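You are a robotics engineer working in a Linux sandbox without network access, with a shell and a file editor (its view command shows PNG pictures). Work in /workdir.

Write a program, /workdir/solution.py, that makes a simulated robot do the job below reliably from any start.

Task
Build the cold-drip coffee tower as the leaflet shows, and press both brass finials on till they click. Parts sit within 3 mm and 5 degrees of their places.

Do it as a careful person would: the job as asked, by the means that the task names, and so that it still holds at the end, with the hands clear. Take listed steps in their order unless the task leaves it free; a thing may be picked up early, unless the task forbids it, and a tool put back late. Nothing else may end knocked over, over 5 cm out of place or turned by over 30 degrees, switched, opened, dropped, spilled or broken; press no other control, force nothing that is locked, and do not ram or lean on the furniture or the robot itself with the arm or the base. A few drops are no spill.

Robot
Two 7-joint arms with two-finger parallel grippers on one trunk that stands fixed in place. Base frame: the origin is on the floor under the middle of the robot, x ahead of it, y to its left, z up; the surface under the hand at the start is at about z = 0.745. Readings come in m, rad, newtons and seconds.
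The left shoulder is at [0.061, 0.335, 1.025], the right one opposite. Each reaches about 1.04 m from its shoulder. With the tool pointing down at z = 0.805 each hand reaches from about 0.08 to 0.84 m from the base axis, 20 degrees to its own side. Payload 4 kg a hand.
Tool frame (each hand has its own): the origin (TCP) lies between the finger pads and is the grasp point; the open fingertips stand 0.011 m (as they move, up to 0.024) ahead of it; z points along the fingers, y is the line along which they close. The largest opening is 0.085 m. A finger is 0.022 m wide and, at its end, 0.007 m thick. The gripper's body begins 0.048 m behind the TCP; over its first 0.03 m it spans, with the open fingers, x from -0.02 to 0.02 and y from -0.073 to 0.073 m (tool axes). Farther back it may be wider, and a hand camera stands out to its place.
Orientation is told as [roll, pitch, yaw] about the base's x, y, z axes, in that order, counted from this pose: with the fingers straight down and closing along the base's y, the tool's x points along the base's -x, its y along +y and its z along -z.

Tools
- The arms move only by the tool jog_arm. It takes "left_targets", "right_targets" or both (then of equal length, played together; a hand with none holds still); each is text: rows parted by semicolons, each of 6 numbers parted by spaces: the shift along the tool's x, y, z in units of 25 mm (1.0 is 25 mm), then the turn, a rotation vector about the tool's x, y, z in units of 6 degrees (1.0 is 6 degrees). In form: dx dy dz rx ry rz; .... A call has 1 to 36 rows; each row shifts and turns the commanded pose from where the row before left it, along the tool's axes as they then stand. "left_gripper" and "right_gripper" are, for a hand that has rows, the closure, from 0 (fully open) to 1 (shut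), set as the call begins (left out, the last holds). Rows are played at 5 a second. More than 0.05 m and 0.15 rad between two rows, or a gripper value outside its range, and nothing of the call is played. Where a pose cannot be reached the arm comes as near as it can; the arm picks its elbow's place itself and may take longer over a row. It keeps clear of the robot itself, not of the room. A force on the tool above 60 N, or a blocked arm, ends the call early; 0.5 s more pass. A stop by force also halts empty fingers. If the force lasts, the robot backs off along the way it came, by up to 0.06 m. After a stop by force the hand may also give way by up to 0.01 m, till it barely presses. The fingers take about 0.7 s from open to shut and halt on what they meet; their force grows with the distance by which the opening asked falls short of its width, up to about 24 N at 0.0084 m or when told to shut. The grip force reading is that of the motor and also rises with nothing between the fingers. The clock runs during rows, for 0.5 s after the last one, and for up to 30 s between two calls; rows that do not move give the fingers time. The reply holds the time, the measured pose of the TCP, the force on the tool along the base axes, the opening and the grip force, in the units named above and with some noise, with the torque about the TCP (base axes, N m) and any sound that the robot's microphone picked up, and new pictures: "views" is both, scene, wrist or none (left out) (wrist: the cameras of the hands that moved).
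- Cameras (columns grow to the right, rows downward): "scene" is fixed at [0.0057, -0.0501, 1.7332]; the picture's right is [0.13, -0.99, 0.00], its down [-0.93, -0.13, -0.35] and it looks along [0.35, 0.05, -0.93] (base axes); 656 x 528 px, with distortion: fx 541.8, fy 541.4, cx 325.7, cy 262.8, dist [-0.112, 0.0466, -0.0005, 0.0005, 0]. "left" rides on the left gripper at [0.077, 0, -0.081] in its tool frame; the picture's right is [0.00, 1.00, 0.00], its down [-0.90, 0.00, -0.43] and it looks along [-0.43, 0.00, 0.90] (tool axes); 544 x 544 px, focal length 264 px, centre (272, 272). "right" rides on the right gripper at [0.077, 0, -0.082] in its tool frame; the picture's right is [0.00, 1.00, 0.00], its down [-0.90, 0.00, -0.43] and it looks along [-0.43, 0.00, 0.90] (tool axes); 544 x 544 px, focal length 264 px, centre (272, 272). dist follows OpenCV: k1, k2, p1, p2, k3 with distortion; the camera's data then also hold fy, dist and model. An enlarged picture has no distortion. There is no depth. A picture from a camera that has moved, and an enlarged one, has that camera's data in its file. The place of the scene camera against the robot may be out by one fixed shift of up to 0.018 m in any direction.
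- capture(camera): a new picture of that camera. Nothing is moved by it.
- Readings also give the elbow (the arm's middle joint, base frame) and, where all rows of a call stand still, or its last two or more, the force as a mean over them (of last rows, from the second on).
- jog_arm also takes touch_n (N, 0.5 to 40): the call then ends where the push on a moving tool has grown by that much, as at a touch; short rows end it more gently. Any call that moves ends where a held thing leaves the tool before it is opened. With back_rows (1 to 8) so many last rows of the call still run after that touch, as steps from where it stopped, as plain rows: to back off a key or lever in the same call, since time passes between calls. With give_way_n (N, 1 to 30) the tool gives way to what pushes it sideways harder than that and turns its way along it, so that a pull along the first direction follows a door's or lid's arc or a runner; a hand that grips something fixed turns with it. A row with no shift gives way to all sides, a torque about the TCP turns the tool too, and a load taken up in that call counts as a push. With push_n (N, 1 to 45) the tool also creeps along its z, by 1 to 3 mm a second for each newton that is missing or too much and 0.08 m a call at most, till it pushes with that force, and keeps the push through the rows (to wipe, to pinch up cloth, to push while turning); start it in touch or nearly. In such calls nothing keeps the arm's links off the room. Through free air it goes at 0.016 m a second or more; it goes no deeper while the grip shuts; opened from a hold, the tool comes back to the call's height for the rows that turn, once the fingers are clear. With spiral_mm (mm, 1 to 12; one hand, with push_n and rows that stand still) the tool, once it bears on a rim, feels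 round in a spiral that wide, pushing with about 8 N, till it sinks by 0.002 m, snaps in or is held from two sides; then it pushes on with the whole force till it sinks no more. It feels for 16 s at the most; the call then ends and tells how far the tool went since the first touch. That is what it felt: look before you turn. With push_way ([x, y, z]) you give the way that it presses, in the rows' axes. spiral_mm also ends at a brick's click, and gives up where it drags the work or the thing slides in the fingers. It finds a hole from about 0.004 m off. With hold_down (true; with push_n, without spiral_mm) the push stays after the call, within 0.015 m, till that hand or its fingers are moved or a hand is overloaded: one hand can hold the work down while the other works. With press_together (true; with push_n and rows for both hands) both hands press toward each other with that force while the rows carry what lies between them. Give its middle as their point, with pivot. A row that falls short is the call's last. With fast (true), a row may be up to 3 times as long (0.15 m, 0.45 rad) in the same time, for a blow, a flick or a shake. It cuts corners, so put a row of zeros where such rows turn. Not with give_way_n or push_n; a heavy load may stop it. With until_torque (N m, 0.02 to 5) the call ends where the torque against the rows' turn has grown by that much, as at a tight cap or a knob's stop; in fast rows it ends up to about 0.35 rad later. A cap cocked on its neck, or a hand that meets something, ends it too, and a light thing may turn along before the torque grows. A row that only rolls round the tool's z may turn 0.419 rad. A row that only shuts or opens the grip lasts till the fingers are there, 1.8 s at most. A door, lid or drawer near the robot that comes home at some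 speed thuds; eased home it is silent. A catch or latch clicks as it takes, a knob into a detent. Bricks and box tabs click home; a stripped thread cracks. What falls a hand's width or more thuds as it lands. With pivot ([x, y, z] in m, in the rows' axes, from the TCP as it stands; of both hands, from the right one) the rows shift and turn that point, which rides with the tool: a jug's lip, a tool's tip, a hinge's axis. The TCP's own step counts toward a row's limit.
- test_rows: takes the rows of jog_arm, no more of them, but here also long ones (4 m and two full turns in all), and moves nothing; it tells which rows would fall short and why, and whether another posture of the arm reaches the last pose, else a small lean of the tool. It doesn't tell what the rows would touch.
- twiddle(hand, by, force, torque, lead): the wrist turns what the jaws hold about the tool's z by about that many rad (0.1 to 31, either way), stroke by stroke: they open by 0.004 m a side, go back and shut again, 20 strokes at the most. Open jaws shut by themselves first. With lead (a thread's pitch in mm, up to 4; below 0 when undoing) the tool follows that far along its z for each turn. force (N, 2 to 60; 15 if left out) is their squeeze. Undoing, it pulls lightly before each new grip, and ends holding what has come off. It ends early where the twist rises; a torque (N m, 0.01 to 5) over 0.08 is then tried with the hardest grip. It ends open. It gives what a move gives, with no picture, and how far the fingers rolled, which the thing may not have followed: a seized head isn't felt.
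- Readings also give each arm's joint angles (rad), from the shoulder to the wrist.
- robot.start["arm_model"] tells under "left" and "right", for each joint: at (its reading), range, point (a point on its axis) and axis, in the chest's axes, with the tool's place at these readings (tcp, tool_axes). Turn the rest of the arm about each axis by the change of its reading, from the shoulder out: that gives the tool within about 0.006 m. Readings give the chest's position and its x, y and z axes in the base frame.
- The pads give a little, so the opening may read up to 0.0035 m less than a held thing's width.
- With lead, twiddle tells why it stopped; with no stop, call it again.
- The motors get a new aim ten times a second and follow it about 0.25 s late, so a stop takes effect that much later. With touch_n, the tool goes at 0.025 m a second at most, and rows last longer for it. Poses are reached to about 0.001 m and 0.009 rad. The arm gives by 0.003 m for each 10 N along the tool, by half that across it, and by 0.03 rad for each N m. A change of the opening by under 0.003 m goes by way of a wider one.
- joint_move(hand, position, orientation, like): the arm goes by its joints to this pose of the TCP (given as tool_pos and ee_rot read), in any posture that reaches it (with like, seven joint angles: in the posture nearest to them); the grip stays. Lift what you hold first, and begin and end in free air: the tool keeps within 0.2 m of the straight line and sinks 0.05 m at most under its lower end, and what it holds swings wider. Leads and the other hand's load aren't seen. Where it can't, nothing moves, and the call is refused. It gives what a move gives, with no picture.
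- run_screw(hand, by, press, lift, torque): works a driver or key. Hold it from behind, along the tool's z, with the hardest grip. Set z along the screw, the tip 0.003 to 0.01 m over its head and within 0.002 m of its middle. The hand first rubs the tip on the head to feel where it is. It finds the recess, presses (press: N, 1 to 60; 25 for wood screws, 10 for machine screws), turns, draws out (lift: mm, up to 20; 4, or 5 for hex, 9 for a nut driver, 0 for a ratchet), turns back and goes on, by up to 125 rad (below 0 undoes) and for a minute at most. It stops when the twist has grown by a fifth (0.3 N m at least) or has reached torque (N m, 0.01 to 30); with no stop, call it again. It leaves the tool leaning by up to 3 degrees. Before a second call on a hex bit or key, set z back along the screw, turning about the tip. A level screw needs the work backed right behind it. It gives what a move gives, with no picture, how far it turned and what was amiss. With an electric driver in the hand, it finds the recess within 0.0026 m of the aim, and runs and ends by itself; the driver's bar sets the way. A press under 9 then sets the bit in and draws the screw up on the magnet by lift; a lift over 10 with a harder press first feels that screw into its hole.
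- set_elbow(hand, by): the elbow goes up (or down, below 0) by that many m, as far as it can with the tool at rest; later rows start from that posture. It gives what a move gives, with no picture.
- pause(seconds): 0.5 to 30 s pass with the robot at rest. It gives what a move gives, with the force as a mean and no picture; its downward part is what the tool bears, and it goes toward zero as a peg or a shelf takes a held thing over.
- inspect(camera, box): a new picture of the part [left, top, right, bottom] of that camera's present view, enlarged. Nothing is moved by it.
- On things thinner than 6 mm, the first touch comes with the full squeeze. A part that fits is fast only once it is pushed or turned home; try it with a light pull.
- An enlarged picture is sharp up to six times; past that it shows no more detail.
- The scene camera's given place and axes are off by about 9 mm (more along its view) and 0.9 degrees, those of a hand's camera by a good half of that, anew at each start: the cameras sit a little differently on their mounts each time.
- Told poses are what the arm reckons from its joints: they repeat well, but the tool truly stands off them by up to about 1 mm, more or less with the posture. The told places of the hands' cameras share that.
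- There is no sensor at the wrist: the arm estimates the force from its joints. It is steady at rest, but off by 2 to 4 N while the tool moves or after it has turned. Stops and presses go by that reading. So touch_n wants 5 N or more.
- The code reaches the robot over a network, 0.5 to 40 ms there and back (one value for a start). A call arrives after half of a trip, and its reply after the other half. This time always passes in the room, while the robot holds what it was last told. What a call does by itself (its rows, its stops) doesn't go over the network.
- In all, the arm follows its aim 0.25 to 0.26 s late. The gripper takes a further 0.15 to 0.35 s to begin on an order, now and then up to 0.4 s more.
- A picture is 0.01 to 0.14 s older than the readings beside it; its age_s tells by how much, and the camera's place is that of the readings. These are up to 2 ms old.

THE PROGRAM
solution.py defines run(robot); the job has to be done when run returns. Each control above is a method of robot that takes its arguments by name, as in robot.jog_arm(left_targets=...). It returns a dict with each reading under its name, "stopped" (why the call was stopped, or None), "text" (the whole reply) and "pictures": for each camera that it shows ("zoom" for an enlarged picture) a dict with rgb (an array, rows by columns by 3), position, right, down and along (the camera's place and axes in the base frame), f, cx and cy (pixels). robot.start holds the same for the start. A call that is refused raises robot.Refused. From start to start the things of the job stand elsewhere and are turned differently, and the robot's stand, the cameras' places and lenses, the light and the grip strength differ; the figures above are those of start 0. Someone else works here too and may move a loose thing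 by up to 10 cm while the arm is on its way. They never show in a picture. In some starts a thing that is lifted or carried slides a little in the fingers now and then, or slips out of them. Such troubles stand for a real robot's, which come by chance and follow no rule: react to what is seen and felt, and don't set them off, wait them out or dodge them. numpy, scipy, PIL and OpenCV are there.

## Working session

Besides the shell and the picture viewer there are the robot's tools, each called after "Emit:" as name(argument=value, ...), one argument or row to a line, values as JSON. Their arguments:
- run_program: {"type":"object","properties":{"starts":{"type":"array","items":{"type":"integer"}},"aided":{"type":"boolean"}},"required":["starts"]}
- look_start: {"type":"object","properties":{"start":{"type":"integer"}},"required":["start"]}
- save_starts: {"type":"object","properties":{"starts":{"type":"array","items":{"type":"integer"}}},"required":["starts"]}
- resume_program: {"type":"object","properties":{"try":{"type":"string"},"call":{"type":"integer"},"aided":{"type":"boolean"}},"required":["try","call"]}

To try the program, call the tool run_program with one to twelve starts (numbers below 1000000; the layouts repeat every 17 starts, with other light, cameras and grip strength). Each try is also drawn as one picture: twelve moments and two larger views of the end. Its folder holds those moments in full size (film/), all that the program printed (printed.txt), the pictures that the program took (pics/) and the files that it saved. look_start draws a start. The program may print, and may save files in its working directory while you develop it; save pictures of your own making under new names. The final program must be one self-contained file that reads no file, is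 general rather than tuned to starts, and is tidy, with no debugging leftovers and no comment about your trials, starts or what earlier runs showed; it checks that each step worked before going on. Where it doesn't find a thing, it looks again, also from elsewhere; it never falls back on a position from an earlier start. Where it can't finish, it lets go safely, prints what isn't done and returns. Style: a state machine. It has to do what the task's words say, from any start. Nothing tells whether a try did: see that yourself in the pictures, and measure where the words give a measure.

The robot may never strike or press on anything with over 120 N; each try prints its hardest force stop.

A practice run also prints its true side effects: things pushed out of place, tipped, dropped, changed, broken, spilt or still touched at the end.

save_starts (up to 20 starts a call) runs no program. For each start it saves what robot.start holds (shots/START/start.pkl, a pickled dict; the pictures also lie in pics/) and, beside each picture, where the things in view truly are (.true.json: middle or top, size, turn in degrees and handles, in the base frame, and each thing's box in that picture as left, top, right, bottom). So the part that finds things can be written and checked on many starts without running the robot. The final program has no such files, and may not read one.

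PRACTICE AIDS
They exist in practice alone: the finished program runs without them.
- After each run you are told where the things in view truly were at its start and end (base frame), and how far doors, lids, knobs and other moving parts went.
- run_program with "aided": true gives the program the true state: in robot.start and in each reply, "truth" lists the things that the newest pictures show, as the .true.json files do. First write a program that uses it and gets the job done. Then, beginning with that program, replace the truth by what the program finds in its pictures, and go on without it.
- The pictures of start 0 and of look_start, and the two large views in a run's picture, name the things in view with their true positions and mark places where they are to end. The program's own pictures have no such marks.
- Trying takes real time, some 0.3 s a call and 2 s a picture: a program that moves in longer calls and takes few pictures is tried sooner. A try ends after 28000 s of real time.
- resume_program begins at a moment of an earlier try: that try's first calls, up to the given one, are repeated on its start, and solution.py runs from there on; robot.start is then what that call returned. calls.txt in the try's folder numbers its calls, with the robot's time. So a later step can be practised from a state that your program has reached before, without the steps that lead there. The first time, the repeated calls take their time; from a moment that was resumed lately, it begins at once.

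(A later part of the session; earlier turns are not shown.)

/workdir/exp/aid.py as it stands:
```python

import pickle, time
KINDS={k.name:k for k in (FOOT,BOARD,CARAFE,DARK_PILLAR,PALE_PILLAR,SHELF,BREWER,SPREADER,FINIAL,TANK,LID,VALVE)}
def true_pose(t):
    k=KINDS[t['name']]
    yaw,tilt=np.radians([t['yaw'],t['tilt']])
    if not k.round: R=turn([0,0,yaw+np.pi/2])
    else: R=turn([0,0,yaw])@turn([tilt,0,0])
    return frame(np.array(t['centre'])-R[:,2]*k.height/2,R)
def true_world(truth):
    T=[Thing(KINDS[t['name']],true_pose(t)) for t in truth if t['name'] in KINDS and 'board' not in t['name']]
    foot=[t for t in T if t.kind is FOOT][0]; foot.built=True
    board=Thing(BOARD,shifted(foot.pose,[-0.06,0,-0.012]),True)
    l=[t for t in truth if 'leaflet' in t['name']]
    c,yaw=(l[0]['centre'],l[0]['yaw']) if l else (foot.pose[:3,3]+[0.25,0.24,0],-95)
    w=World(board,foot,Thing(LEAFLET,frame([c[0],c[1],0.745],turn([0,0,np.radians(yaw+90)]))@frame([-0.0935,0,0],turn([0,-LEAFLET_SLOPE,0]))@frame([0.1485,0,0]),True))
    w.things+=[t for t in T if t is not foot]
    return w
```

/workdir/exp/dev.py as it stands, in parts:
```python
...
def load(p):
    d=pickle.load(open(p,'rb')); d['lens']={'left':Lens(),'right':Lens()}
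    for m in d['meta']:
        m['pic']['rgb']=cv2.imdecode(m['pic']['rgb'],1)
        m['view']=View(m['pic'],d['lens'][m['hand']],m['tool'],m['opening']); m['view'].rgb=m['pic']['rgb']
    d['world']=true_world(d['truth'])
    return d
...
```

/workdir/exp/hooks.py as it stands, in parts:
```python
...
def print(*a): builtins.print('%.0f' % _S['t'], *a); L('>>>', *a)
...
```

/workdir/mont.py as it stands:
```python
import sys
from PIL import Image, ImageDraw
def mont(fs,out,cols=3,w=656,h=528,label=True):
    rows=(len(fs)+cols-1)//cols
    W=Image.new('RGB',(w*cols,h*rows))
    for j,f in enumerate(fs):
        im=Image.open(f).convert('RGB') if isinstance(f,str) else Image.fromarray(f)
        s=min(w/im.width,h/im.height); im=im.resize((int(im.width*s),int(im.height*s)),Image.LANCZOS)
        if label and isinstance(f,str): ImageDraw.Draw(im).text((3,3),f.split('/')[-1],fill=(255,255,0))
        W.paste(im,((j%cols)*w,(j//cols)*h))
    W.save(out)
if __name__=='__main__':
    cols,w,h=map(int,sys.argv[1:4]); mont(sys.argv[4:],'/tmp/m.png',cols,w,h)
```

```bash
cd /workdir && cat src/i_hand.py src/c_arm.py
```

```text
# ---------------------------------------------------------------- a hand and its camera

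SIGHT = unit([-0.17, 0, 0.985])


class Hand(Pilot):
    """An arm that also looks: at the table, at the tower and at the part that it holds."""

    def __init__(self, arm, other):
        super().__init__(arm, other)
        self.lens = Lens()
        self.whole = View(arm.robot.start['pictures'][arm.name], self.lens, arm.pose, arm.opening)
        self.mount = inverse(arm.pose) @ self.whole.told

    def shoot(self, points=None):
        """A view of the part of the picture that holds the points, or of all of it."""
        size = min(self.whole.free.shape)
        corners = np.array([[0, 0], [size, size]])
        if points is not None:
            corners = self.whole.pixels(place(inverse(self.arm.pose @ self.mount @ self.lens.seat), points)).clip(0, size)
        half = int(np.clip(np.ptp(corners, axis=0).max() / 2, size / 12, size / 2))
        column, row = ((corners.min(0) + corners.max(0)) / 2).clip(half, size - half).astype(int).tolist()
        reply = self.arm.robot.inspect(camera=self.arm.name, box=[column - half, row - half, column + half, row + half])
        return View(reply['pictures']['zoom'], self.lens, self.arm.pose, self.arm.opening)

    def study_fingers(self):
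        """Finds from the finger pads where the camera really sits on its mount."""
        self.arm.grip(0.05)
        self.lens.seat = np.eye(4)
        view = self.shoot(place(self.arm.pose, cube(0, np.array([0.02, 0.05, 0.035])))).unmasked()
        pads, shifts = finger_pads(self.arm.opening), np.arange(-0.014, 0.015, 0.004)

        def attempt(start, reaches):
            return fit(pads, [view], lambda values, _: inverse(view.told @ nudge(values)) @ view.tool,
                       [0.006] * 3 + [0.004] * 3, reaches, (), start)
        starts = itertools.product(shifts, shifts, (-0.007, 0.007), *[(0,)] * 3)
        values, _ = max((attempt(start, (0.002, 0.001, 0.0005)) for start in starts), key=lambda result: result[1])
        values, support = attempt(values, (0.0005, 0.0003, 0.0002))
        self.lens.seat = nudge(values)
        self.arm.grip(WIDEST)
        if support < 0.6:
            raise Setback(f'the {self.arm.name} camera does not show the fingers clearly')

    def viewpoint(self, target, heading, lean, distance):
        axes = tool_axes(heading * DEG, lean * DEG)
        return frame(target - axes @ (self.mount[:3, 3] + distance * SIGHT), axes)

    def face(self, target, heading, lean, distance, subject=None):
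        """Goes to where the camera sees the target from about this side (degrees); False if there is no such place.

        The hand stays over all loose parts, and prefers places from which nothing hides the subject.
        """
        wishes = sorted((abs(aside) / 60 + abs(slant - lean) / 15 + farther / 0.06, heading + aside, slant, distance + farther)
                        for aside, slant, farther in itertools.product(range(-165, 181, 15), range(0, 81, 10), (0, 0.04, 0.09, 0.15)))
        costs = np.array([wish[0] for wish in wishes[:250]])
        poses = np.array([self.viewpoint(target, *wish[1:]) for wish in wishes[:250]])
        spheres, solids = self.spheres(), self.obstacles()
        centres = carried(poses, spheres)
        clear = ((centres[..., 2] - spheres[:, 3]).min(1) > self.world.ceiling() + 0.01) & (clearance(solids, centres, spheres[:, 3]) > 0.02)
        slack = self.slack_from_home(poses[clear][:, None], solids)
        order = np.argsort(costs[clear] + 2 * (1 - slack) + 99 * (slack < 0.1))[:min(30, (slack >= 0.1).sum())]
        poses, costs = poses[clear][order], (costs[clear] + 2 * (1 - slack))[order]
        if subject is not None:
            blockers, skin = self.world.opaque([subject]), place(subject.pose, subject.kind.skin[::3]) + UP * 0.001
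            costs += [5 * blocked(blockers, skin, place(pose, self.mount[:3, 3])).mean() for pose in poses]
        return any(self.travel(pose) for pose in poses[np.argsort(costs)[:4]])

    def holds(self, kind):
        return -0.005 < self.arm.opening - WAISTS[kind].width / 1000 < 0.003

    def find_load(self, view, leeway):
        """The pose of the load in the view; it may have slid down in the fingers, and by about the leeway aside."""
        load, tool, tries = self.load, view.tool, []
        closing = unit(tool[:3, 1] * (1, 1, 0))
        level = frame(tool[:3, 3], np.column_stack([np.cross(closing, UP), closing, UP]))
        blockers = self.world.opaque([load]) + [solid.moved(tool) for solid in hand_boxes(self.arm.opening)]
        for drop in (0, 0.004, 0.009, 0.015):
            spread = np.minimum(leeway * np.array([1, 1, 5, 5, 10, 5]), (1, 0.0005, 0.003 if drop else 0.0005, 0.005, 0.03, 0.005))

            def pose(values):
                return level @ nudge(values) @ inverse(level) @ shifted(tool @ self.hold, -UP * drop)
            values, support = fit(load.kind, [view.unmasked()], lambda values, _: inverse(view.pose) @ pose(values),
                                  spread, (0.6 * leeway + 0.001, 0.0015, 0.001, 0.0005, 0.0003), blockers)
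            if not drop or values[2] < drop - 0.0015:
                tries.append((support - 2 * drop - 0.02 * (drop > 0), pose(values)))
        return max(tries, key=lambda pair: pair[0])[1]

    def gauge(self, berth, bearers, leeway):
        """Measures in one picture how the load stands to the bearers of its berth.

        Gives the tool's pose at which the load would lie in the berth.
        """
        load, world, tool = self.load, self.world, self.arm.pose
        skin = np.vstack([place(pose, load.kind.skin) for pose in (tool @ self.hold, berth.pose)])
        view = self.shoot(np.vstack([cube(point, 0.012) for point in skin[::5]] + [cube(berth.pose[:3, 3], 0.05)]))
        load.pose = self.find_load(view, leeway)
        self.hold = inverse(tool) @ load.pose
        anchor(view, [world.foot, world.board] + world.parts(built=True), load.opaque())
        if bearers:
            anchor(view, bearers, world.opaque(bearers), (0.0012, 0.0008, 0.0005, 0.0003), (0.0006, 0.0006, 0.0004, 1e-4, 1e-4, 1e-4))
        seated = inverse(view.drift) @ aligned(load.kind, berth.pose, view.drift @ load.pose)
        return seated @ inverse(load.pose) @ tool


# ---------------------------------------------------------------- arms

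WIDEST = 0.085
HOME_JOINTS = np.array([0.0, -0.15, 0.0, 1.75, 0.0, 1.10, 0.0])
ROW_SHIFT, ROW_TURN, MOST_ROWS = 0.025, 6 * DEG, 36


def fingertip(opening):
    """How far the fingertips stand ahead of the TCP; the fingers swing on a parallelogram."""
    return np.sqrt(0.057 ** 2 - (opening / 2 - 0.005) ** 2) - 0.0325


def hand_spheres(opening, margin=0.0):
    """The hand's outline in the tool frame; all but the fingers' ends are grown by the margin."""
    half, tip = opening / 2, fingertip(opening)
    ends, body = [], []
    for side in (-1, 1):
        for x, y, back in itertools.product((-0.011, 0, 0.011), (0, 0.012), np.linspace(0, 0.036, 6)):
            ends.append((x, side * (half + y), tip - back, 0.0))
        knuckle = np.array([side * (half + 0.018), tip - 0.05])
        crank = np.array([side * (0.055 + 0.11 * opening), -0.075 - 0.24 * opening])
        for share in np.linspace(0, 1, 4):
            body.append((0, *(knuckle + share * (crank - knuckle)), 0.014))
            y, z = (1 - share) * np.array([side * (half + 0.009), tip - 0.046]) + share * np.array([side * 0.013, -0.088])
            body += [(x, y, z, 0.008) for x in (-0.012, 0.012)]
        body += [(0, side * 0.022, z, 0.023) for z in (-0.072, -0.094)]
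        body.append((0.06, side * 0.028, -0.165, 0.025))
    body += [(0, 0, -0.07, 0.022), (0.082, 0, -0.107, 0.025), (0.055, 0, -0.125, 0.013), (0.06, 0, -0.165, 0.025),
             (-0.044, 0, -0.098, 0.022), (-0.044, 0, -0.118, 0.022)]
    body += [(0.028 * np.cos(a), 0.028 * np.sin(a), -0.117, 0.013) for a in np.arange(8) * np.pi / 4]
    body += [(0, 0, z, 0.043) for z in np.linspace(-0.14, -0.27, 6)]
    return np.vstack([ends, np.array(body) + [0, 0, 0, margin]])


def hand_boxes(opening):
    """Boxes in the tool frame that cover what the hand's own camera sees of the hand."""
    half, tip = opening / 2, fingertip(opening)
    boxes = [box((-0.02, 0.02), (-0.044, 0.044), (-0.085, -0.048))]
    for side in (-1, 1):
        boxes += [box((-0.011, 0.011), (side * half, side * (half + 0.014)), (tip - 0.04, tip)),
                  box((-0.02, 0.02), (side * min(half, 0.013), side * (half + 0.035)), (-0.085, tip - 0.05)),
                  box((-0.02, 0.02), (side * half, side * (half + 0.028)), (tip - 0.06, tip - 0.037))]
    return boxes


def finger_pads(opening):
    """What the hand's camera sees clearly of each pad: its pale flank and the far edge of its inner face."""
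    half, tip = 500 * opening, 1000 * fingertip(opening)
    faces = [((10.99, 11), (1.6, 6.75), (-39, -4.9)), ((-11, -10.99), (0.14, 0.15), (-39, -7))]
    return Kind('finger pads', [Slab([x, np.sort(side * (half + np.array(y))), tip + np.array(z)], 'grey')
                                for x, y, z in faces for side in (-1, 1)])


class Chain:
    """The kinematics of one arm, for many postures at once."""
    LINK_RADII = np.array([0.06, 0.06, 0.06, 0.078, 0.055, 0.052, 0.052, 0.068])
    END_MARGINS = np.array([0.3, 0.15, 0.3, 0.05, 0.3, 0.05, 0.15])

    def __init__(self, model, chest):
        self.rest = np.array(model['at'])
        self.low, self.high = np.array(model['range']).T
        self.points = place(chest, model['point'])
        self.axes = unit(model['axis']) @ chest[:3, :3].T
        self.tool = chest @ frame(model['tcp'], turn(turn_of(np.array(model['tool_axes']).T)))
        self.cross = np.array([np.cross(np.eye(3), axis) for axis in self.axes])

    def forward(self, joints):
        """Tool poses, and a point on and the direction of each joint's axis."""
        count = len(joints)
        moved = np.tile(np.eye(4), (count, 1, 1))
        points, axes = np.empty((count, 7, 3)), np.empty((count, 7, 3))
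        for i, angle in enumerate((joints - self.rest).T[:, :, None, None]):
            points[:, i] = moved[:, :3, :3] @ self.points[i] + moved[:, :3, 3]
            axes[:, i] = moved[:, :3, :3] @ self.axes[i]
            spin = np.eye(3) + np.sin(angle) * self.cross[i] + (1 - np.cos(angle)) * (self.cross[i] @ self.cross[i])
            moved[:, :3, :3] = moved[:, :3, :3] @ spin
            moved[:, :3, 3] = points[:, i] - moved[:, :3, :3] @ self.points[i]
        return moved @ self.tool, points, axes

    def follow(self, joints, ways):
        """Postures along the ways (steps, rows, 4, 4) with the least joint motion, as the arm picks them.

        Also gives each posture's reserve: how far it stays from the joints' ends, from singular postures
        and from full stretch.
        """
        postures, reserves = [], []
        for goal in ways:
            for _ in range(3):
                tool, points, axes = self.forward(joints)
                error = np.hstack([goal[:, :3, 3] - tool[:, :3, 3],
                                   np.cross(tool[:, :3, :3], goal[:, :3, :3], axis=1).sum(2) / 2])
                rates = np.concatenate([np.cross(axes, tool[:, None, :3, 3] - points), axes], 2)
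                step = rates @ np.linalg.solve(rates.transpose(0, 2, 1) @ rates + 1e-5 * np.eye(6), error[..., None])
                joints = joints + np.clip(step[..., 0], -0.3, 0.3)
            to_ends = np.minimum(joints - self.low, self.high - joints) - self.END_MARGINS
            sines, cosines = np.sin(joints.T), np.cos(joints.T)
            to_locks = np.hypot([sines[5], sines[1], sines[1]], [cosines[4], cosines[2], sines[5]]) - 0.2
            reserve = np.min([to_ends.min(1), to_locks.min(0), joints[:, 3] - 0.3], 0)
            postures.append(joints)
            reserves.append(np.where(np.linalg.norm(error, axis=1) < 0.004, reserve, -1.0))
        return np.array(postures), np.array(reserves)

    def links(self, joints):
        """Centres of the spheres that cover upper arm, elbow, forearm and wrist."""
        points = self.forward(joints)[1]
        shoulder, elbow, wrist = points[:, 1], points[:, 3], points[:, 5]
        return np.stack([shoulder + s * (elbow - shoulder) for s in (0.4, 0.6, 0.8, 1)] +
                        [elbow + s * (wrist - elbow) for s in (0.25, 0.5, 0.75, 1)], 1)


class Arm:
    """One arm with its gripper: keeps the commanded pose and turns ways into rows."""

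    def __init__(self, robot, name):
        self.robot, self.name = robot, name
        start = robot.start
        self.chain = Chain(start['arm_model'][name], frame(start['chest position'], np.array(start['chest axes']).T))
        self.home = self.chain.forward(HOME_JOINTS[None])[0][0]
        self.shoulder = self.chain.points[1]
        self.side, self.clicks = np.sign(self.shoulder[1]), 0
        self.read(start)
        self.aim = self.pose

    def read(self, reply):
        def reading(key):
            return np.array(reply[f'{self.name}_{key}'], float)
        self.pose = frame(reading('tool_pos'), Rotation.from_euler('xyz', reading('ee_rot')).as_matrix() @ TOOL_DOWN)
        self.joints, self.force, self.opening = reading('joint angles'), reading('ft_force'), float(reading('opening'))
        self.stopped, self.text = reply['stopped'], reply['text']
        self.clicks += any('heard' in line and ('snap' in line or 'click' in line) for line in self.text.split('\n'))

    def rows(self, poses):
        rows, last = [], self.aim
        for pose in poses:
            step = inverse(last) @ pose
            rows.append(' '.join(f'{v:.5f}' for v in (*step[:3, 3] / ROW_SHIFT, *turn_of(step[:3, :3]) / ROW_TURN)))
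            last = pose
        return {f'{self.name}_targets': '; '.join(rows)}

    def play(self, poses, **options):
        """Plays the poses as rows; False if the robot ended a call early."""
        for first in range(0, len(poses), MOST_ROWS):
            part = poses[first:first + MOST_ROWS]
            self.read(self.robot.jog_arm(**self.rows(part), **options))
            distance, angle = gap(part[-1], self.pose)
            self.aim = self.pose if self.stopped or distance > 0.0015 or angle > 0.012 else part[-1]
            if self.stopped:
                return False
        return True

    def move(self, waypoints, step=0.035, swing=0.12, rest=2, **options):
        poses = list(subdivide(self.aim, waypoints, step, swing))
        return self.play(poses + poses[-1:] * rest, **options)

    def grip(self, opening, rest=4):
        closure = float(np.clip(1 - opening / WIDEST, 0, 1))
        return self.play([self.aim] * rest, **{f'{self.name}_gripper': closure})

    def reaches(self, waypoints):
        """Whether the robot itself finds the way playable."""
        try:
            reply = self.robot.test_rows(**self.rows(subdivide(self.aim, waypoints, 1.0, 1.0)))
        except self.robot.Refused:
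            return False
        return 'fall short' not in reply['text']

    def unwind(self):
        """Goes by the joints to the home pose in the home posture."""
        orientation = Rotation.from_matrix(self.home[:3, :3] @ TOOL_DOWN).as_euler('xyz')
        self.read(self.robot.joint_move(hand=self.name, position=self.home[:3, 3].tolist(),
                                        orientation=orientation.tolist(), like=HOME_JOINTS.tolist()))
        self.aim = self.home if gap(self.home, self.pose)[0] < 0.0015 else self.pose

    def solids(self, joints=None):
        """This arm as an obstacle for the other one, as it stands or in the given posture."""
        (tool,), (points,), _ = self.chain.forward((self.joints if joints is None else joints)[None])
        camera, tip = place(tool, [(0.05, 0, -0.13), (0, 0, -0.05)])
        return [rod_between(points[1], points[3], 0.045), rod_between(points[3], points[5], 0.07),
                rod_between(points[5], tip, 0.075), rod_between(camera, tip, 0.06)]
```

```bash
cd /workdir && cat exp/dev.py | head -70; python3 - <<'P'
import pickle, numpy as np
S=pickle.load(open('runs/017_start64/shots.pkl','rb'))
last={}
for i,s in enumerate(S):
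    out=[]
    for t in s['truth']:
        if t['name'] in('long dark pillar','tower shelf','short brew cylinder','carafe','short pale pillar') and i>58 and i<100:
            c=np.array(t['centre'])
            if abs(c[0]-.45)<.04 and abs(c[1]+.075)<.1 or 'pale' in t['name']: out.append('%s %s t%.0f'%(t['name'][6:11],(c*1000).round().astype(int).tolist(),t['tilt']))
    if out: print(i,'%.0f'%s['t'],s['state'],s['hand'],' '.join(out))
P
```

```text
import glob,sys,pickle,time
sys.path.insert(0,'/workdir')
for _f in sorted(glob.glob('/workdir/src/*.py'))+['/workdir/exp/aid.py']: exec(compile(open(_f).read(),_f,'exec'))
from mont import mont
np.set_printoptions(precision=2,suppress=True,linewidth=200)
def load(p):
    d=pickle.load(open(p,'rb')); d['lens']={'left':Lens(),'right':Lens()}
    for m in d['meta']:
        m['pic']['rgb']=cv2.imdecode(m['pic']['rgb'],1)
        m['view']=View(m['pic'],d['lens'][m['hand']],m['tool'],m['opening']); m['view'].rgb=m['pic']['rgb']
    d['world']=true_world(d['truth'])
    return d
def overlay(view,items,up=1,gain=1.4,spacing=0.002,crop=None):
    im=cv2.resize(np.clip(view.rgb*gain,0,255).astype('u1'),None,fx=up,fy=up,interpolation=cv2.INTER_CUBIC)
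    for kind,pose in items:
        _,px,_=view.edges(kind,inverse(view.pose)@pose,spacing,[])
        for u,v in px: cv2.circle(im,(int(((u+.5)*up-.5)*16),int(((v+.5)*up-.5)*16)),12,(255,0,255),-1,cv2.LINE_AA,4)
    return im
KINDS = {k.name: k for k in (FOOT, BOARD, LEAFLET, CARAFE, DARK_PILLAR, PALE_PILLAR, SHELF, BREWER, SPREADER, FINIAL, TANK, LID, VALVE)}
class Shots:
    def __init__(s, run):
        s.raw = pickle.load(open(sorted(glob.glob('/workdir/runs/%s*/shots.pkl' % run),key=len)[0], 'rb')); s.lens = {'left': Lens(), 'right': Lens()}
        for m in s.raw: s.lens[m['hand']].seat = m['seat']; s.lens[m['hand']].tint = m['tint']
    def view(s, i):
        m = s.raw[i]; p = dict(m['pic']); p['rgb'] = cv2.imdecode(p['rgb'], 1)
        v = View(p, s.lens[m['hand']], m['tool'], m['opening']); v.rgb = p['rgb']; v.number = i
        return v
    def world(s, i):
        th = [Thing(KINDS[n], p.copy(), b) for n, p, b in s.raw[i]['things']]
        w = World(*th[:3]); w.things = th; return w
def show(ims, cols, size=544, name='/tmp/m.png'):
    ims = [cv2.resize(im, (size, size), interpolation=cv2.INTER_AREA) for im in ims]
    ims += [ims[0] * 0] * (-len(ims) % cols)
    cv2.imwrite(name, np.vstack([np.hstack(ims[i:i + cols]) for i in range(0, len(ims), cols)])[..., ::-1])
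class FakeArm: pass
def replay_gauge(S, i, leeway=0.002, hold=None):
    """Runs Hand.gauge on the saved shot i."""
    m = S.raw[i]; W = S.world(i); v = S.view(i)
    h = Hand.__new__(Hand); h.world = W; h.load = W.things[m['load']]; h.hold = m['hold'].copy() if hold is None else hold
    h.arm = FakeArm(); h.arm.pose = m['tool']; h.arm.opening = m['opening']; h.shoot = lambda pts=None: v
    goal = Berth(*m['goal']); th = Thing(h.load.kind, goal.pose)
    bearers = [t for t in [W.foot] + W.parts(True) if overlap(th, t.solids()) > -0.002]
    r = h.gauge(goal, bearers, leeway)
    return r, h, v, bearers
def true_of(m, kind, near):
    c = [t for t in m['truth'] if t['name'] == kind.name]
    return np.array(min(c, key=lambda t: np.linalg.norm(np.array(t['centre']) - near))['centre']) if c else np.full(3, np.nan)
59 402 seat right  [446, -74, 827] t0 ark p [445, -150, 852] t0 pale  [490, -235, 820] t0 shelf [446, -74, 937] t0 ark p [445, 0, 852] t0 pale  [490, -295, 820] t0
60 415 check right  [446, -74, 827] t0 ark p [445, -150, 852] t0 pale  [490, -235, 820] t0 shelf [446, -74, 907] t0 ark p [445, 0, 853] t0 pale  [490, -295, 820] t0
61 430 overlook left  [446, -74, 827] t0 ark p [445, -150, 852] t0 pale  [490, -235, 820] t0 shelf [446, -74, 907] t0 ark p [445, 0, 853] t0 pale  [490, -295, 820] t0
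62 430 overlook left  [446, -74, 827] t0 ark p [445, -150, 852] t0 pale  [490, -235, 820] t0 shelf [446, -74, 907] t0 ark p [445, 0, 853] t0 pale  [490, -295, 820] t0
63 436 approach left  [446, -74, 827] t0 ark p [445, -150, 852] t0 pale  [490, -235, 820] t0 shelf [446, -74, 907] t0 ark p [445, 0, 853] t0 pale  [490, -295, 820] t0
64 456 seat left  [446, -74, 827] t0 ark p [445, -150, 852] t0 pale  [490, -235, 820] t0 shelf [446, -74, 907] t0 ark p [445, 0, 853] t0 pale  [490, -295, 820] t0 brew  [445, -75, 975] t0
65 458 seat left  [446, -74, 827] t0 ark p [445, -150, 852] t0 pale  [490, -235, 820] t0 shelf [446, -74, 907] t0 ark p [445, 0, 853] t0 pale  [490, -295, 820] t0 brew  [446, -73, 953] t0
66 471 check left  [446, -74, 827] t0 ark p [445, -150, 852] t0 pale  [490, -235, 820] t0 shelf [446, -74, 907] t0 ark p [445, 0, 852] t0 pale  [490, -295, 820] t0 brew  [447, -73, 925] t0
67 503 overlook right  [446, -74, 827] t0 ark p [445, -150, 852] t0 pale  [490, -235, 820] t0 shelf [446, -74, 907] t0 ark p [445, 0, 852] t0 pale  [490, -295, 820] t0 brew  [447, -73, 925] t0
68 503 overlook right  [446, -74, 827] t0 ark p [445, -150, 852] t0 pale  [490, -235, 820] t0 shelf [446, -74, 907] t0 ark p [445, 0, 852] t0 pale  [490, -295, 820] t0 brew  [447, -73, 925] t0
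69 508 approach right  [446, -74, 827] t0 ark p [445, -150, 852] t0 pale  [490, -235, 820] t0 shelf [446, -74, 907] t0 ark p [445, 0, 852] t0 pale  [490, -295, 820] t0 brew  [447, -73, 925] t0
70 527 seat right  [446, -74, 827] t0 ark p [445, -150, 852] t0 pale  [490, -235, 820] t0 shelf [446, -74, 907] t0 ark p [445, 0, 852] t0 pale  [490, -295, 820] t0 brew  [447, -73, 925] t0
71 529 seat right  [446, -74, 827] t0 ark p [445, -150, 852] t0 pale  [490, -235, 820] t0 shelf [446, -74, 907] t0 ark p [445, 0, 852] t0 pale  [490, -295, 820] t0 brew  [447, -73, 925] t0
72 538 check right  [446, -74, 827] t0 ark p [445, -150, 852] t0 pale  [490, -235, 820] t0 shelf [446, -74, 907] t0 ark p [445, 0, 852] t0 pale  [490, -295, 820] t0 brew  [447, -73, 925] t0
73 568 overlook right  [446, -74, 827] t0 ark p [445, -150, 852] t0 pale  [490, -235, 820] t0 shelf [446, -74, 907] t0 ark p [445, 0, 852] t0 pale  [490, -295, 820] t0 brew  [447, -73, 925] t0
74 568 overlook right  [446, -74, 827] t0 ark p [445, -150, 852] t0 pale  [490, -235, 820] t0 shelf [446, -74, 907] t0 ark p [445, 0, 852] t0 pale  [490, -295, 820] t0 brew  [447, -73, 925] t0
75 589 approach right  [446, -74, 827] t0 ark p [445, -150, 852] t0 pale  [490, -235, 820] t0 shelf [446, -74, 907] t0 ark p [445, 0, 852] t0 pale  [490, -295, 820] t0 brew  [447, -73, 925] t0
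76 611 seat right  [446, -74, 827] t0 ark p [445, -149, 853] t0 pale  [490, -235, 820] t0 shelf [446, -73, 907] t0 ark p [445, 1, 853] t0 pale  [441, 2, 992] t9 brew  [447, -73, 925] t0
77 613 seat right  [446, -74, 827] t0 ark p [445, -150, 853] t0 pale  [490, -235, 820] t0 shelf [446, -74, 907] t0 ark p [445, 0, 852] t0 pale  [441, 2, 992] t9 brew  [447, -74, 925] t0
78 621 seat right  [446, -74, 827] t0 ark p [445, -149, 853] t0 pale  [490, -235, 820] t0 shelf [456, -74, 907] t0 ark p [467, 1, 853] t0 pale  [440, 7, 1011] t18 brew  [457, -74, 925] t0
79 623 seat right  [446, -74, 827] t0 ark p [445, -149, 853] t0 pale  [490, -235, 820] t0 shelf [456, -74, 907] t0 ark p [467, 1, 853] t0 pale  [441, 4, 988] t19 brew  [457, -74, 925] t0
80 628 seat right  [446, -74, 827] t0 ark p [445, -149, 853] t0 pale  [490, -235, 820] t0 shelf [456, -74, 907] t0 ark p [467, 1, 852] t0 pale  [440, 4, 1010] t19 brew  [457, -74, 925] t0
81 631 seat right  [446, -74, 827] t0 ark p [445, -149, 853] t0 pale  [490, -235, 820] t0 shelf [456, -74, 907] t0 ark p [467, 1, 852] t0 pale  [441, 3, 989] t19 brew  [457, -74, 925] t0
82 636 seat right  [446, -74, 827] t0 ark p [445, -149, 853] t0 pale  [490, -235, 820] t0 shelf [456, -74, 907] t0 ark p [467, 1, 853] t0 pale  [440, 5, 1010] t19 brew  [457, -75, 925] t0
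83 638 seat right  [446, -74, 827] t0 ark p [445, -149, 853] t0 pale  [490, -235, 820] t0 shelf [456, -74, 907] t0 ark p [467, 1, 853] t0 pale  [442, 3, 989] t18 brew  [457, -75, 925] t0
84 644 seat right  [446, -74, 827] t0 ark p [445, -149, 853] t0 pale  [490, -235, 820] t0 shelf [456, -74, 907] t0 ark p [467, 1, 853] t0 pale  [443, 3, 1010] t18 brew  [457, -75, 925] t0
85 646 seat right  [446, -74, 827] t0 ark p [445, -149, 853] t0 pale  [490, -235, 820] t0 shelf [456, -74, 907] t0 ark p [467, 1, 853] t0 pale  [441, 2, 989] t18 brew  [457, -75, 925] t0
86 651 seat right  [446, -74, 827] t0 ark p [445, -149, 853] t0 pale  [490, -235, 820] t0 shelf [456, -74, 907] t0 ark p [467, 1, 853] t0 pale  [440, 2, 1010] t18 brew  [457, -75, 925] t0
87 653 seat right  [446, -74, 827] t0 ark p [445, -149, 853] t0 pale  [490, -235, 820] t0 shelf [456, -74, 907] t0 ark p [467, 1, 853] t0 pale  [441, 3, 988] t18 brew  [457, -75, 925] t0
88 658 seat right  [446, -74, 827] t0 ark p [445, -149, 853] t0 pale  [490, -235, 820] t0 shelf [456, -74, 907] t0 ark p [467, 1, 853] t0 pale  [442, 5, 1010] t18 brew  [457, -75, 925] t0
89 660 seat right  [446, -74, 827] t0 ark p [445, -149, 853] t0 pale  [490, -235, 820] t0 shelf [456, -74, 907] t0 ark p [467, 1, 853] t0 pale  [441, 3, 989] t18 brew  [457, -75, 925] t0
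90 666 seat right  [446, -74, 827] t0 ark p [445, -149, 853] t0 pale  [490, -235, 820] t0 shelf [456, -74, 907] t0 ark p [467, 1, 853] t0 pale  [437, 6, 1010] t18 brew  [457, -75, 925] t0
91 668 seat right  [446, -74, 827] t0 ark p [445, -149, 853] t0 pale  [490, -235, 820] t0 shelf [456, -74, 907] t0 ark p [467, 1, 853] t0 pale  [441, 4, 990] t18 brew  [457, -75, 925] t0
92 690 seat right  [446, -74, 827] t0 ark p [445, -149, 853] t0 pale  [490, -235, 820] t0 shelf [456, -74, 907] t0 ark p [467, 1, 853] t0 pale  [492, -300, 853] t19 brew  [457, -75, 925] t0
93 693 seat right  [446, -74, 827] t0 ark p [445, -149, 853] t0 pale  [490, -235, 820] t0 shelf [456, -74, 907] t0 ark p [467, 1, 853] t0 pale  [490, -299, 833] t17 brew  [457, -75, 925] t0
94 729 overlook right  [446, -74, 827] t0 ark p [445, -149, 853] t0 pale  [490, -235, 820] t0 shelf [456, -74, 907] t0 ark p [467, 1, 853] t0 pale  [503, -324, 776] t101 brew  [457, -75, 925] t0
95 729 overlook right  [446, -74, 827] t0 ark p [445, -149, 853] t0 pale  [490, -235, 820] t0 shelf [456, -74, 907] t0 ark p [467, 1, 853] t0 pale  [503, -324, 776] t101 brew  [457, -75, 925] t0
96 751 overlook right  [446, -74, 827] t0 ark p [445, -149, 853] t0 pale  [490, -235, 820] t0 shelf [456, -74, 907] t0 ark p [467, 1, 853] t0 pale  [503, -324, 776] t101 brew  [457, -75, 925] t0
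97 751 overlook right  [446, -74, 827] t0 ark p [445, -149, 853] t0 pale  [490, -235, 820] t0 shelf [456, -74, 907] t0 ark p [467, 1, 853] t0 pale  [503, -324, 776] t101 brew  [457, -75, 925] t0
98 755 approach right  [446, -74, 827] t0 ark p [445, -149, 853] t0 pale  [490, -235, 820] t0 shelf [456, -74, 907] t0 ark p [467, 1, 853] t0 pale  [503, -324, 776] t101 brew  [457, -75, 925] t0
99 776 seat right  [446, -74, 827] t0 ark p [445, -149, 852] t0 pale  [446, -2, 1015] t1 shelf [456, -74, 907] t0 ark p [467, 1, 853] t0 pale  [503, -324, 776] t101 brew  [457, -75, 925] t0
```

```bash
cd /workdir && awk '$1>=415 && $1<=810' runs/017_start64/log.txt | cut -c1-240
```

```text
  415   misfit tower shelf [60] 0.23 [ 0.2  0.9 -0.3] 0.2 err [-1.1 -1.   0.6] tilt 0/0
  415 PLAN 4 short brew cylinder [0.364, 0.302, 0.782] left (15.0, True) cost 3.7 104/15 -89/15 bearers 1 cpu 3 call 267
  430   identify #62 0.49 tilt 0
  430   confirm True [-0.2 -0.1 -0.1] err [-0.7  0.9  0.2] tilt 0/0
  436   identify #63 0.47 tilt 0
  436   confirm True [-0.2 -0.1 -0.1] err [-0.7  0.9  0.2] tilt 0/0
  456   gauge #64 slid [-0.4 -0.1  0.8] 0.1 deg drift [-0.7 -1.3 -0.8] to go [  1.    1.3 -49.6] err [-0.3  0.2  1. ] tilt 0/0
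  458   gauge #65 slid [-0.2 -0.2  0.1] 0.0 deg drift [-0.5 -1.1 -0.9] to go [  0.1  -0.9 -28.3] err [-0.7  0.   1.8] tilt 0/0
  468   down [ 1.   1.  -0.1] F [ 0.4 -1.5 -1.5] open 50.8 
  471   misfit short brew cylinder [66] 0.41 [0.9 1.1 1.2] 0.7 err [-2.1 -2.   0.6] tilt 0/0
  471 PLAN 5 drip spreader [0.434, 0.075, 0.77] right (22.5, True) cost 7.0 -14/22 105/22 bearers 1 cpu 15 call 301
  503   identify #68 0.46 tilt 1
  503   confirm True [-0.4 -0.1 -0. ] err [0.1 0.3 0.2] tilt 0/0
  508   identify #69 0.51 tilt 1
  508   confirm True [-0.4 -0.1 -0. ] err [0.1 0.3 0.2] tilt 0/0
  527   gauge #70 slid [ 0.2 -2.1  0.1] 0.2 deg drift [-1.3 -0.8  0.4] to go [  0.4   3.2 -30.9] err [-0.2 -2.4  0.1] tilt 0/0
  529   gauge #71 slid [-0.1 -0.2  0.1] 0.0 deg drift [-0.8 -0.7  0.3] to go [ -1.5  -0.3 -10.4] err [-0.  -1.9  0.7] tilt 0/1
  534   down [-0.9 -0.3 -0.1] F [-1.1 -0.6  0.4] open 13.9 
  538   misfit drip spreader [72] 0.61 [0.3 0.7 1.8] 0.7 err [-1.1 -2.   0.6] tilt 0/0
  538 PLAN 6 short pale pillar [0.49, -0.295, 0.82] right (45.0, True) cost 3.7 105/44 -29/45 bearers 1 cpu 25 call 336
  568     weak brass finial [73] 0.44 0.70 0.77
  568   identify #74 0.37 tilt 0
  568   confirm True [-0.1  0.1 -0.2] err [ 0.1 -0.1  0.2] tilt 0/0
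  589   identify #75 0.31 tilt 0
  589   confirm True [-0.1  0.1 -0.2] err [ 0.1 -0.1  0.2] tilt 0/0
  611   gauge #76 slid [-0.9 -0.2  0.1] 0.1 deg drift [-0.3 -1.7 -1. ] to go [  1.8   2.  -43.7] err [ 2.4 -2.3 28.3] tilt 0/9
  613   move stopped stopped in row 2 (right hand): the force on the tool changed by as much as was asked; the commanded  [0.6 0.  1.4]
  613   gauge #77 slid [-0.1 -0.6 -0. ] 0.1 deg drift [-0.2 -0.6 -1. ] to go [  1.7   1.4 -43.6] err [ 2.3 -2.7 28.1] tilt 0/9
  618   down [-4.5  3.  11.5] F [-1.   1.4 -1.7] open 23.1 
  621   gauge #78 slid [ 1.4 -0.6 -0. ] 0.3 deg drift [ 0.  -0.1  0.6] to go [  1.1  -2.9 -41.9] err [ 3.6 -4.   5.8] tilt 1/18
  623   gauge #79 slid [ 0.1 -0.2 -0. ] 0.1 deg drift [ 0.  -0.1  0.4] to go [ -0.3   0.2 -19.3] err [ 4.1 -4.1  6.5] tilt 1/19
  626   down [-0.9  0.4 18.1] F [-0.7 -1.   1.7] open 23.1 
  628   gauge #80 slid [-0.7  0.4 -0.1] 0.2 deg drift [ 0.2 -0.2  0.6] to go [  0.7  -0.4 -40.9] err [ 3.8 -3.4  5.9] tilt 0/19
  631   gauge #81 slid [ 0.3 -0.3  0.1] 0.0 deg drift [ 0.  -0.3  0.2] to go [  0.4   0.9 -19.8] err [ 3.4 -3.6  6.2] tilt 0/19
  634   down [-1.3  1.4 17.6] F [-0.2  0.4  1.1] open 23.1 
  636   gauge #82 slid [-0.7  0.3  0. ] 0.6 deg drift [0.3 0.1 0.4] to go [  1.4  -1.7 -40.8] err [ 3.2 -3.4  6.1] tilt 1/19
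  638   gauge #83 slid [ 0.7 -0.1  0.1] 0.0 deg drift [0.3 0.1 0.1] to go [ -1.    1.  -19.8] err [ 3.5 -4.1  6.3] tilt 0/18
  641   down [ 1.7  0.3 18.8] F [ 0.5 -0.3  0.3] open 23.1 
  644   gauge #84 slid [-0.6  0.2  0. ] 0.3 deg drift [0.4 0.3 0.3] to go [ -1.8   0.4 -41.2] err [ 3.3 -3.7  6.5] tilt 0/18
  646   gauge #85 slid [ 0. -0. -0.] 0.1 deg drift [0.4 0.3 0.3] to go [ -0.3   0.9 -19.9] err [ 3.7 -3.2  6.2] tilt 0/18
  648   down [-0.7 -1.3 18.5] F [-0.3  0.4  1.1] open 23.1 
  651   gauge #86 slid [ 0.3 -0.4 -0. ] 0.5 deg drift [0.4 0.4 0.5] to go [  0.3   1.6 -41.2] err [ 4.1 -3.9  6.3] tilt 1/18
  653   gauge #87 slid [ 0.2  0.1 -0.1] 0.0 deg drift [ 0.4 -0.1  0.4] to go [  0.    0.1 -19.4] err [ 3.4 -3.1  6.5] tilt 0/18
  656   down [ 0.5  1.9 18.3] F [-0.1  0.7  0.5] open 23.1 
  658   gauge #88 slid [-0. -0.  0.] 0.1 deg drift [0.2 0.1 0.2] to go [ -0.6  -1.9 -40.5] err [ 3.3 -3.2  5.9] tilt 0/18
  660   gauge #89 slid [ 0.1  0.1 -0.1] 0.1 deg drift [ 0.5 -0.1  0.3] to go [ -0.6   0.8 -19.5] err [ 3.9 -3.8  5.8] tilt 1/18
  664   down [-3.1  2.4 16.8] F [-0.2  0.1  1.7] open 23.1 
  666   gauge #90 slid [-0.  -0.3 -0.1] 0.3 deg drift [ 0.3 -0.1  0.1] to go [  3.1  -2.1 -40.5] err [ 4.4 -3.8  6. ] tilt 0/18
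  668   gauge #91 slid [ 0.3 -0.1  0.1] 0.0 deg drift [ 0.4 -0.1 -0. ] to go [ -0.2   0.1 -20.2] err [ 3.6 -4.1  5.7] tilt 0/18
  671   down [ 3.1 -1.5 18.8] F [-0.1 -0.3  0.6] open 23.1 
  673 PUT_BACK call 413
  690   gauge #92 slid [ 0.7 -3.2  0.2] 1.5 deg drift [-0.  -0.1 -0.2] to go [ -1.8   1.8 -38.6] err [-0.1  3.4  6.1] tilt 1/19
  693   gauge #93 slid [0.1 0.2 0.1] 0.1 deg drift [ 0.   0.8 -0.1] to go [  0.1  -1.2 -19.4] err [0.  4.4 6.6] tilt 0/17
  697   down [-0.7  3.1  9.3] F [-0.6  0.6  0. ] open 23.1 
  701 PLAN 6 short pale pillar [0.49, -0.295, 0.82] right (37.5, True) cost 3.8 104/37 -14/37 bearers 1 cpu 25 call 431
  729     weak brass finial [94] 0.44 0.72 0.77
  729   identify #95 0.37 tilt 102
  729   confirm False [ 12.9 -29.6 -43. ] err [ 0.  -0.6  1.2] tilt 102/101
  729 PLAN 6 short pale pillar [0.49, -0.235, 0.82] right (45.0, True) cost 3.6 120/45 -29/45 bearers 1 cpu 18 call 436
  751     weak brass finial [96] 0.37 0.76 0.77
  751   identify #97 0.36 tilt 0
  751   confirm True [-0.2 -1.6  0. ] err [-0.1 -1.1  0.2] tilt 0/0
  755   identify #98 0.33 tilt 0
  755   confirm True [-0.2 -1.5  0. ] err [-0.1 -1.1  0.2] tilt 0/0
  776   gauge #99 slid [0.1 0.5 0.5] 0.4 deg drift [ 0.4 -0.1 -0.1] to go [ -0.5   1.2 -40. ] err [-1.2  0.8  0.7] tilt 0/1
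  778   gauge #100 slid [-0.1 -0.3  0.4] 0.1 deg drift [ 0.6  0.5 -0.3] to go [ -0.4  -0.3 -20.3] err [-0.5  0.9  1.1] tilt 0/0
  784   down [-0.   0.7  0.4] F [ 0.  -0.5 -0.2] open 23.8 
  788   misfit short pale pillar [101] 0.82 [-1.1  0.3  2.5] 0.2 err [-0.2  0.   0.6] tilt 0/0
  788 PLAN 7 short pale pillar [0.503, -0.325, 0.777] right (60.0, True) cost 6.2 121/43 90/59 bearers 1 cpu 4 call 463
  804     weak brass finial [102] 0.44 0.79 0.77
  804   identify #103 0.38 tilt 103
  804   confirm False [0.4 1.1 2.7] err [0.  0.3 3.9] tilt 103/101
  804 PLAN 7 short pale pillar [0.503, -0.324, 0.78] right (60.0, True) cost 5.6 121/43 90/59 bearers 1 cpu 4 call 472
```

```bash
cd /workdir && exp/brief.sh 017_start26 017_start50 017_start24 | cut -c1-200 | grep -v "weak brass"
```

```text
== 017_start26
 92 SURVEY call 76
 92 search cpu 31 10 ['carafe', 'short brew cylinder', 'drip spreader', 'brass finial', 'brass finial', 'tall water tank', 'tank lid'] [('carafe', [0.438, 0.079, 0.809], 0), ('short brew cylinder', [0
 92 PLAN 0 carafe [0.438,0.079,0.808] right (45.0,T) c3.9 0/45 135/44 #76
 169 PLAN 1 dark pillar [0.543,0.086,0.832] right (52.5,T) c2.9 104/52 -29/52 #107
 206 PLAN 2 dark pillar [0.541,0.148,0.832] right (45.0,T) c3.6 44/44 90/44 #129
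 272 PLAN 3 shelf [0.335,0.051,0.774] right (15.0,T) c2.0 89/14 -89/15 #169
 318 PLAN 4 brew cylinder [0.524,0.293,0.782] left (37.5,T) c2.5 -74/37 -89/37 #197
 365 PLAN 5 spreader [0.334,0.231,0.77] left (7.5,T) c6.4 -149/7 -89/7 #225
 406 PLAN 6 pale pillar [0.54,-0.295,0.82] right (45.0,T) c3.1 74/45 -14/45 #250
 477 PLAN 7 pale pillar [0.541,-0.234,0.82] right (52.5,T) c2.4 104/52 90/52 #284
 540 misfit short pale pillar [67] 0.72 [-0.5 -1.1 2.2] 0.3 err [ 0.7 -0.3 -0.1] tilt 0/0
 540 PLAN 8 shelf [0.334,-0.199,0.774] right (7.5,T) c3.0 -90/7 90/7 #318
 594 PLAN 9 finial [0.458,-0.216,0.769] right (30.0,F) c5.9 90/29 90/29 #351
 655 PLAN 10 finial [0.266,-0.259,0.756] left (75.0,T) c15.0 1/15 0/75 #375
 672 confirm False [ 7.5 0.7 -0. ] err [ 7.3 1.4 -0.4] tilt 90/90
 672 PLAN 10 finial [0.273,-0.259,0.756] right (75.0,T) c7.9 -177/14 -149/14 bearers 0 #387
 716 confirm False [-8. -0.3 -0.4] err [-0.7 1.1 -0.9] tilt 90/90
 716 PLAN 10 finial [0.265,-0.259,0.755] left (75.0,T) c15.3 1/14 0/75 #398
 733 confirm False [ 7.9 -0. 0.2] err [ 7.2 1.1 -0.7] tilt 90/90
 733 PLAN 10 finial [0.273,-0.259,0.755] right (75.0,T) c7.9 -177/14 -149/14 bearers 0 #409
 775 confirm False [-7.9 0.2 -0.1] err [-0.7 1.3 -0.8] tilt 90/90
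 775 PLAN 10 finial [0.265,-0.259,0.755] left (75.0,T) c15.3 1/14 0/75 #420
 793 confirm False [ 5.1 -0.3 0. ] err [ 4.4 1. -0.8] tilt 88/90
 793 PLAN 10 finial [0.27,-0.259,0.755] right (75.0,T) c13.7 -178/12 75/74 #431
 809 confirm False [-5.1 0.3 -0.2] err [-0.7 1.3 -0.9] tilt 90/90
 809 PLAN 10 finial [0.265,-0.259,0.755] right (97.5,F) c15.4 -178/7 90/97 #442
 815 confirm False [3.9 0.5 0.5] err [ 3.2 1.8 -0.5] tilt 90/90
 815 >>> Setback: no grasp reaches the brass finial
 815 RECOVER call 447
 870 SURVEY call 471
 900 >>> Setback: no grasp reaches the brass finial
 900 RECOVER call 504
 954 misfit drip spreader [106, 107, 108, 109] inf [ 2.2 -0.3 -0.3] 1.1 err [-0.3 1.7 -0.1] tilt 0/0
 954 >>> The drip spreader is not in its place.
 954 SURVEY call 528
 984 search cpu 5 8 ['drip spreader'] []
 1039 search cpu 9 16 ['drip spreader'] []
 1095 search cpu 21 24 ['drip spreader', 'brass finial'] [('brass finial', [0.265, -0.259, 0.756], 87)]
 1095 >>> Not found: drip spreader
 1126 >>> Not done: drip spreader, brass finial, tall water tank, tank lid, drip valve rod
 1126 END calls 650 shots 134 cpu 490
== 017_start50
 102 SURVEY call 80
 102 search cpu 30 10 ['carafe', 'short brew cylinder', 'drip spreader', 'brass finial', 'brass finial', 'tall water tank', 'tank lid'] [('carafe', [0.279, 0.324, 0.81], 0), ('short brew cylinder', [0
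 102 PLAN 0 carafe [0.279,0.324,0.808] left (52.5,F) c5.1 -104/52 30/52 #80
 191 PLAN 1 dark pillar [0.49,0.185,0.833] left (37.5,T) c3.7 60/37 -119/37 #119
 246 PLAN 2 dark pillar [0.49,0.247,0.832] left (37.5,T) c3.8 -74/37 15/37 #151
 288 PLAN 3 shelf [0.284,0.149,0.774] right (15.0,T) c2.6 90/15 90/14 #177
 323 down [ 0.9 1.4 27.3] F [-0.3 0.6 0.5] open 56.1
 340 PLAN 4 brew cylinder [0.422,0.441,0.771] left (52.5,T) c2.7 -90/37 -104/52 #211
 403 PLAN 5 spreader [0.503,0.363,0.77] left (0.0,T) c5.4 29/0 -74/0 #250
 435 >>> Setback: it found no way there; nothing moved
 435 RECOVER call 268
 435 PUT_BACK call 268
 451 PLAN 5 spreader [0.502,0.363,0.77] left (7.5,T) c5.6 -74/7 -74/7 #278
 485 STOP jog_arm stopped in row 6 (left hand): the held thing left the tool; the commanded pose is now the measured one
 485 heard: thud
 485 >>> Setback: the left arm was stopped on its way: stopped in row 6 (left hand): the held thing left the tool; the commanded pose is now the measured one
 485 RECOVER call 296
 516 SURVEY call 321
 550 search cpu 5 8 ['drip spreader'] [('drip spreader', [0.461, 0.281, 0.772], 2)]
 550 PLAN 5 spreader [0.461,0.281,0.77] left (0.0,T) c5.4 -42/0 -74/0 #357
 601 PLAN 6 pale pillar [0.491,-0.196,0.82] right (37.5,T) c3.3 105/37 90/37 #383
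 668 PLAN 7 pale pillar [0.491,-0.135,0.82] right (52.5,T) c2.4 120/52 105/52 #411
 706 PLAN 8 shelf [0.284,-0.101,0.774] left (15.0,T) c2.9 -89/14 -89/15 #433
 754 PLAN 9 finial [0.353,-0.092,0.77] left (30.0,T) c4.7 -14/30 -104/30 #464
 813 PLAN 10 finial [0.213,-0.21,0.756] right (97.5,F) c15.2 -132/12 90/97 #494
 854 escape right
 854 >>> Setback: it found no way there; nothing moved
 854 RECOVER call 515
 854 PUT_BACK call 515
 870 PLAN 10 finial [0.213,-0.208,0.756] left (75.0,F) c17.5 -5/15 15/75 #525
 898 identify #109 0.06 tilt 113
 898 confirm False [ 2. -2. -12.4] err [ 1. -2.4 -12.8] tilt 115/89
 898 >>> Setback: no grasp reaches the brass finial
 898 RECOVER call 541
 956 SURVEY call 565
 993 >>> Setback: no grasp reaches the brass finial
 993 RECOVER call 602
 1045 SURVEY call 623
 1082 PLAN 10 finial [0.219,-0.21,0.756] right (75.0,T) c13.9 -149/17 90/74 #660
 1094 confirm False [-5.5 0.5 0.2] err [-0.5 -1.7 -0.1] tilt 90/89
 1094 PLAN 10 finial [0.213,-0.21,0.756] right (97.5,F) c15.0 -131/12 90/97 #666
 1154 gauge #139 slid [ 1.1 -0.8 2.1] 3.4 deg drift [-1.9 0.2 -1.9] to go [ 0.4 1.5 -40.1] err [ 0.9 -0.8 3.1] tilt 3/2
 1167 PLAN 11 tank [0.382,-0.455,0.775] right (82.5,T) c11.2 95/7 120/82 #704
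 1215 >>> Setback: it found no way there; nothing moved
 1215 RECOVER call 730
 1215 PUT_BACK call 730
 1218 >>> Setback: it found no way there; nothing moved
 1218 RECOVER call 732
 1242 down [ -1.9 -256. -219.8] F [ 0.5 -1.3 0.7] open 59.6
 1258 escape right
 1283 SURVEY call 758
 1320 search cpu 10 8 ['tall water tank'] [('tall water tank', [0.456, -0.351, 0.776], 90)]
 1320 PLAN 11 tank [0.456,-0.351,0.775] right (60.0,T) c4.3 163/31 105/59 #795
 1394 PLAN 12 lid [0.306,-0.346,0.76] right (15.0,T) c8.3 154/8 75/14 #828
 1460 PLAN 13 valve rod [0.286,-0.266,0.816] right (45.0,F) c6.5 150/45 90/44 #864
 1528 misfit drip valve rod [174] 0.77 [-0. 3.1 -0.7] 0.3 err [-0.6 -1.1 0.5] tilt 0/0
 1564 >>> The tower is built and both finials clicked.
 1564 END calls 926 shots 179 cpu 482
== 017_start24
 106 SURVEY call 82
 106 search cpu 27 10 ['carafe', 'short brew cylinder', 'drip spreader', 'brass finial', 'brass finial', 'tall water tank', 'tank lid'] [('carafe', [0.474, 0.264, 0.81], 1), ('short brew cylinder', [0
 106 PLAN 0 carafe [0.474,0.264,0.809] left (45.0,T) c4.8 -104/44 0/45 #82
 182 down [-0.4 0.5 2.5] F [0.7 0. 0.4] open 60.0
 186 PLAN 1 dark pillar [0.491,0.085,0.833] right (52.5,T) c3.0 104/52 -44/52 #116
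 246 PLAN 2 dark pillar [0.492,0.147,0.833] right (37.5,T) c3.8 104/37 90/37 #150
 276 escape right
 321 PLAN 3 shelf [0.286,0.05,0.774] right (15.0,T) c2.1 90/15 90/14 #177
 360 PLAN 4 brew cylinder [0.316,0.271,0.794] left (45.0,F) c3.7 -119/45 -89/45 #202
 415 PLAN 5 spreader [0.411,0.14,0.77] left (0.0,T) c5.5 90/0 74/0 #232
 460 PLAN 6 pale pillar [0.491,-0.295,0.821] right (30.0,T) c3.9 104/29 105/29 #259
 533 PLAN 7 pale pillar [0.492,-0.234,0.82] right (37.5,T) c3.3 74/37 105/37 #288
 577 PLAN 8 shelf [0.285,-0.2,0.774] left (15.0,T) c3.6 -89/15 -89/15 #310
 625 PLAN 9 finial [0.37,-0.34,0.77] right (7.5,T) c5.7 -119/7 105/7 #340
 696 PLAN 10 finial [0.3,-0.47,0.758] right (30.0,F) c5.8 163/30 105/29 #377
 766 PLAN 11 tank [0.577,-0.367,0.805] right (37.5,T) c4.3 45/37 105/37 #409
 809 PLAN 12 lid [0.402,-0.458,0.755] right (7.5,T) c5.6 90/7 44/7 #432
 854 PLAN 13 valve rod [0.285,-0.365,0.816] right (45.0,F) c6.7 134/45 90/44 #458
 950 >>> The tower is built and both finials clicked.
 950 END calls 517 shots 108 cpu 233
```

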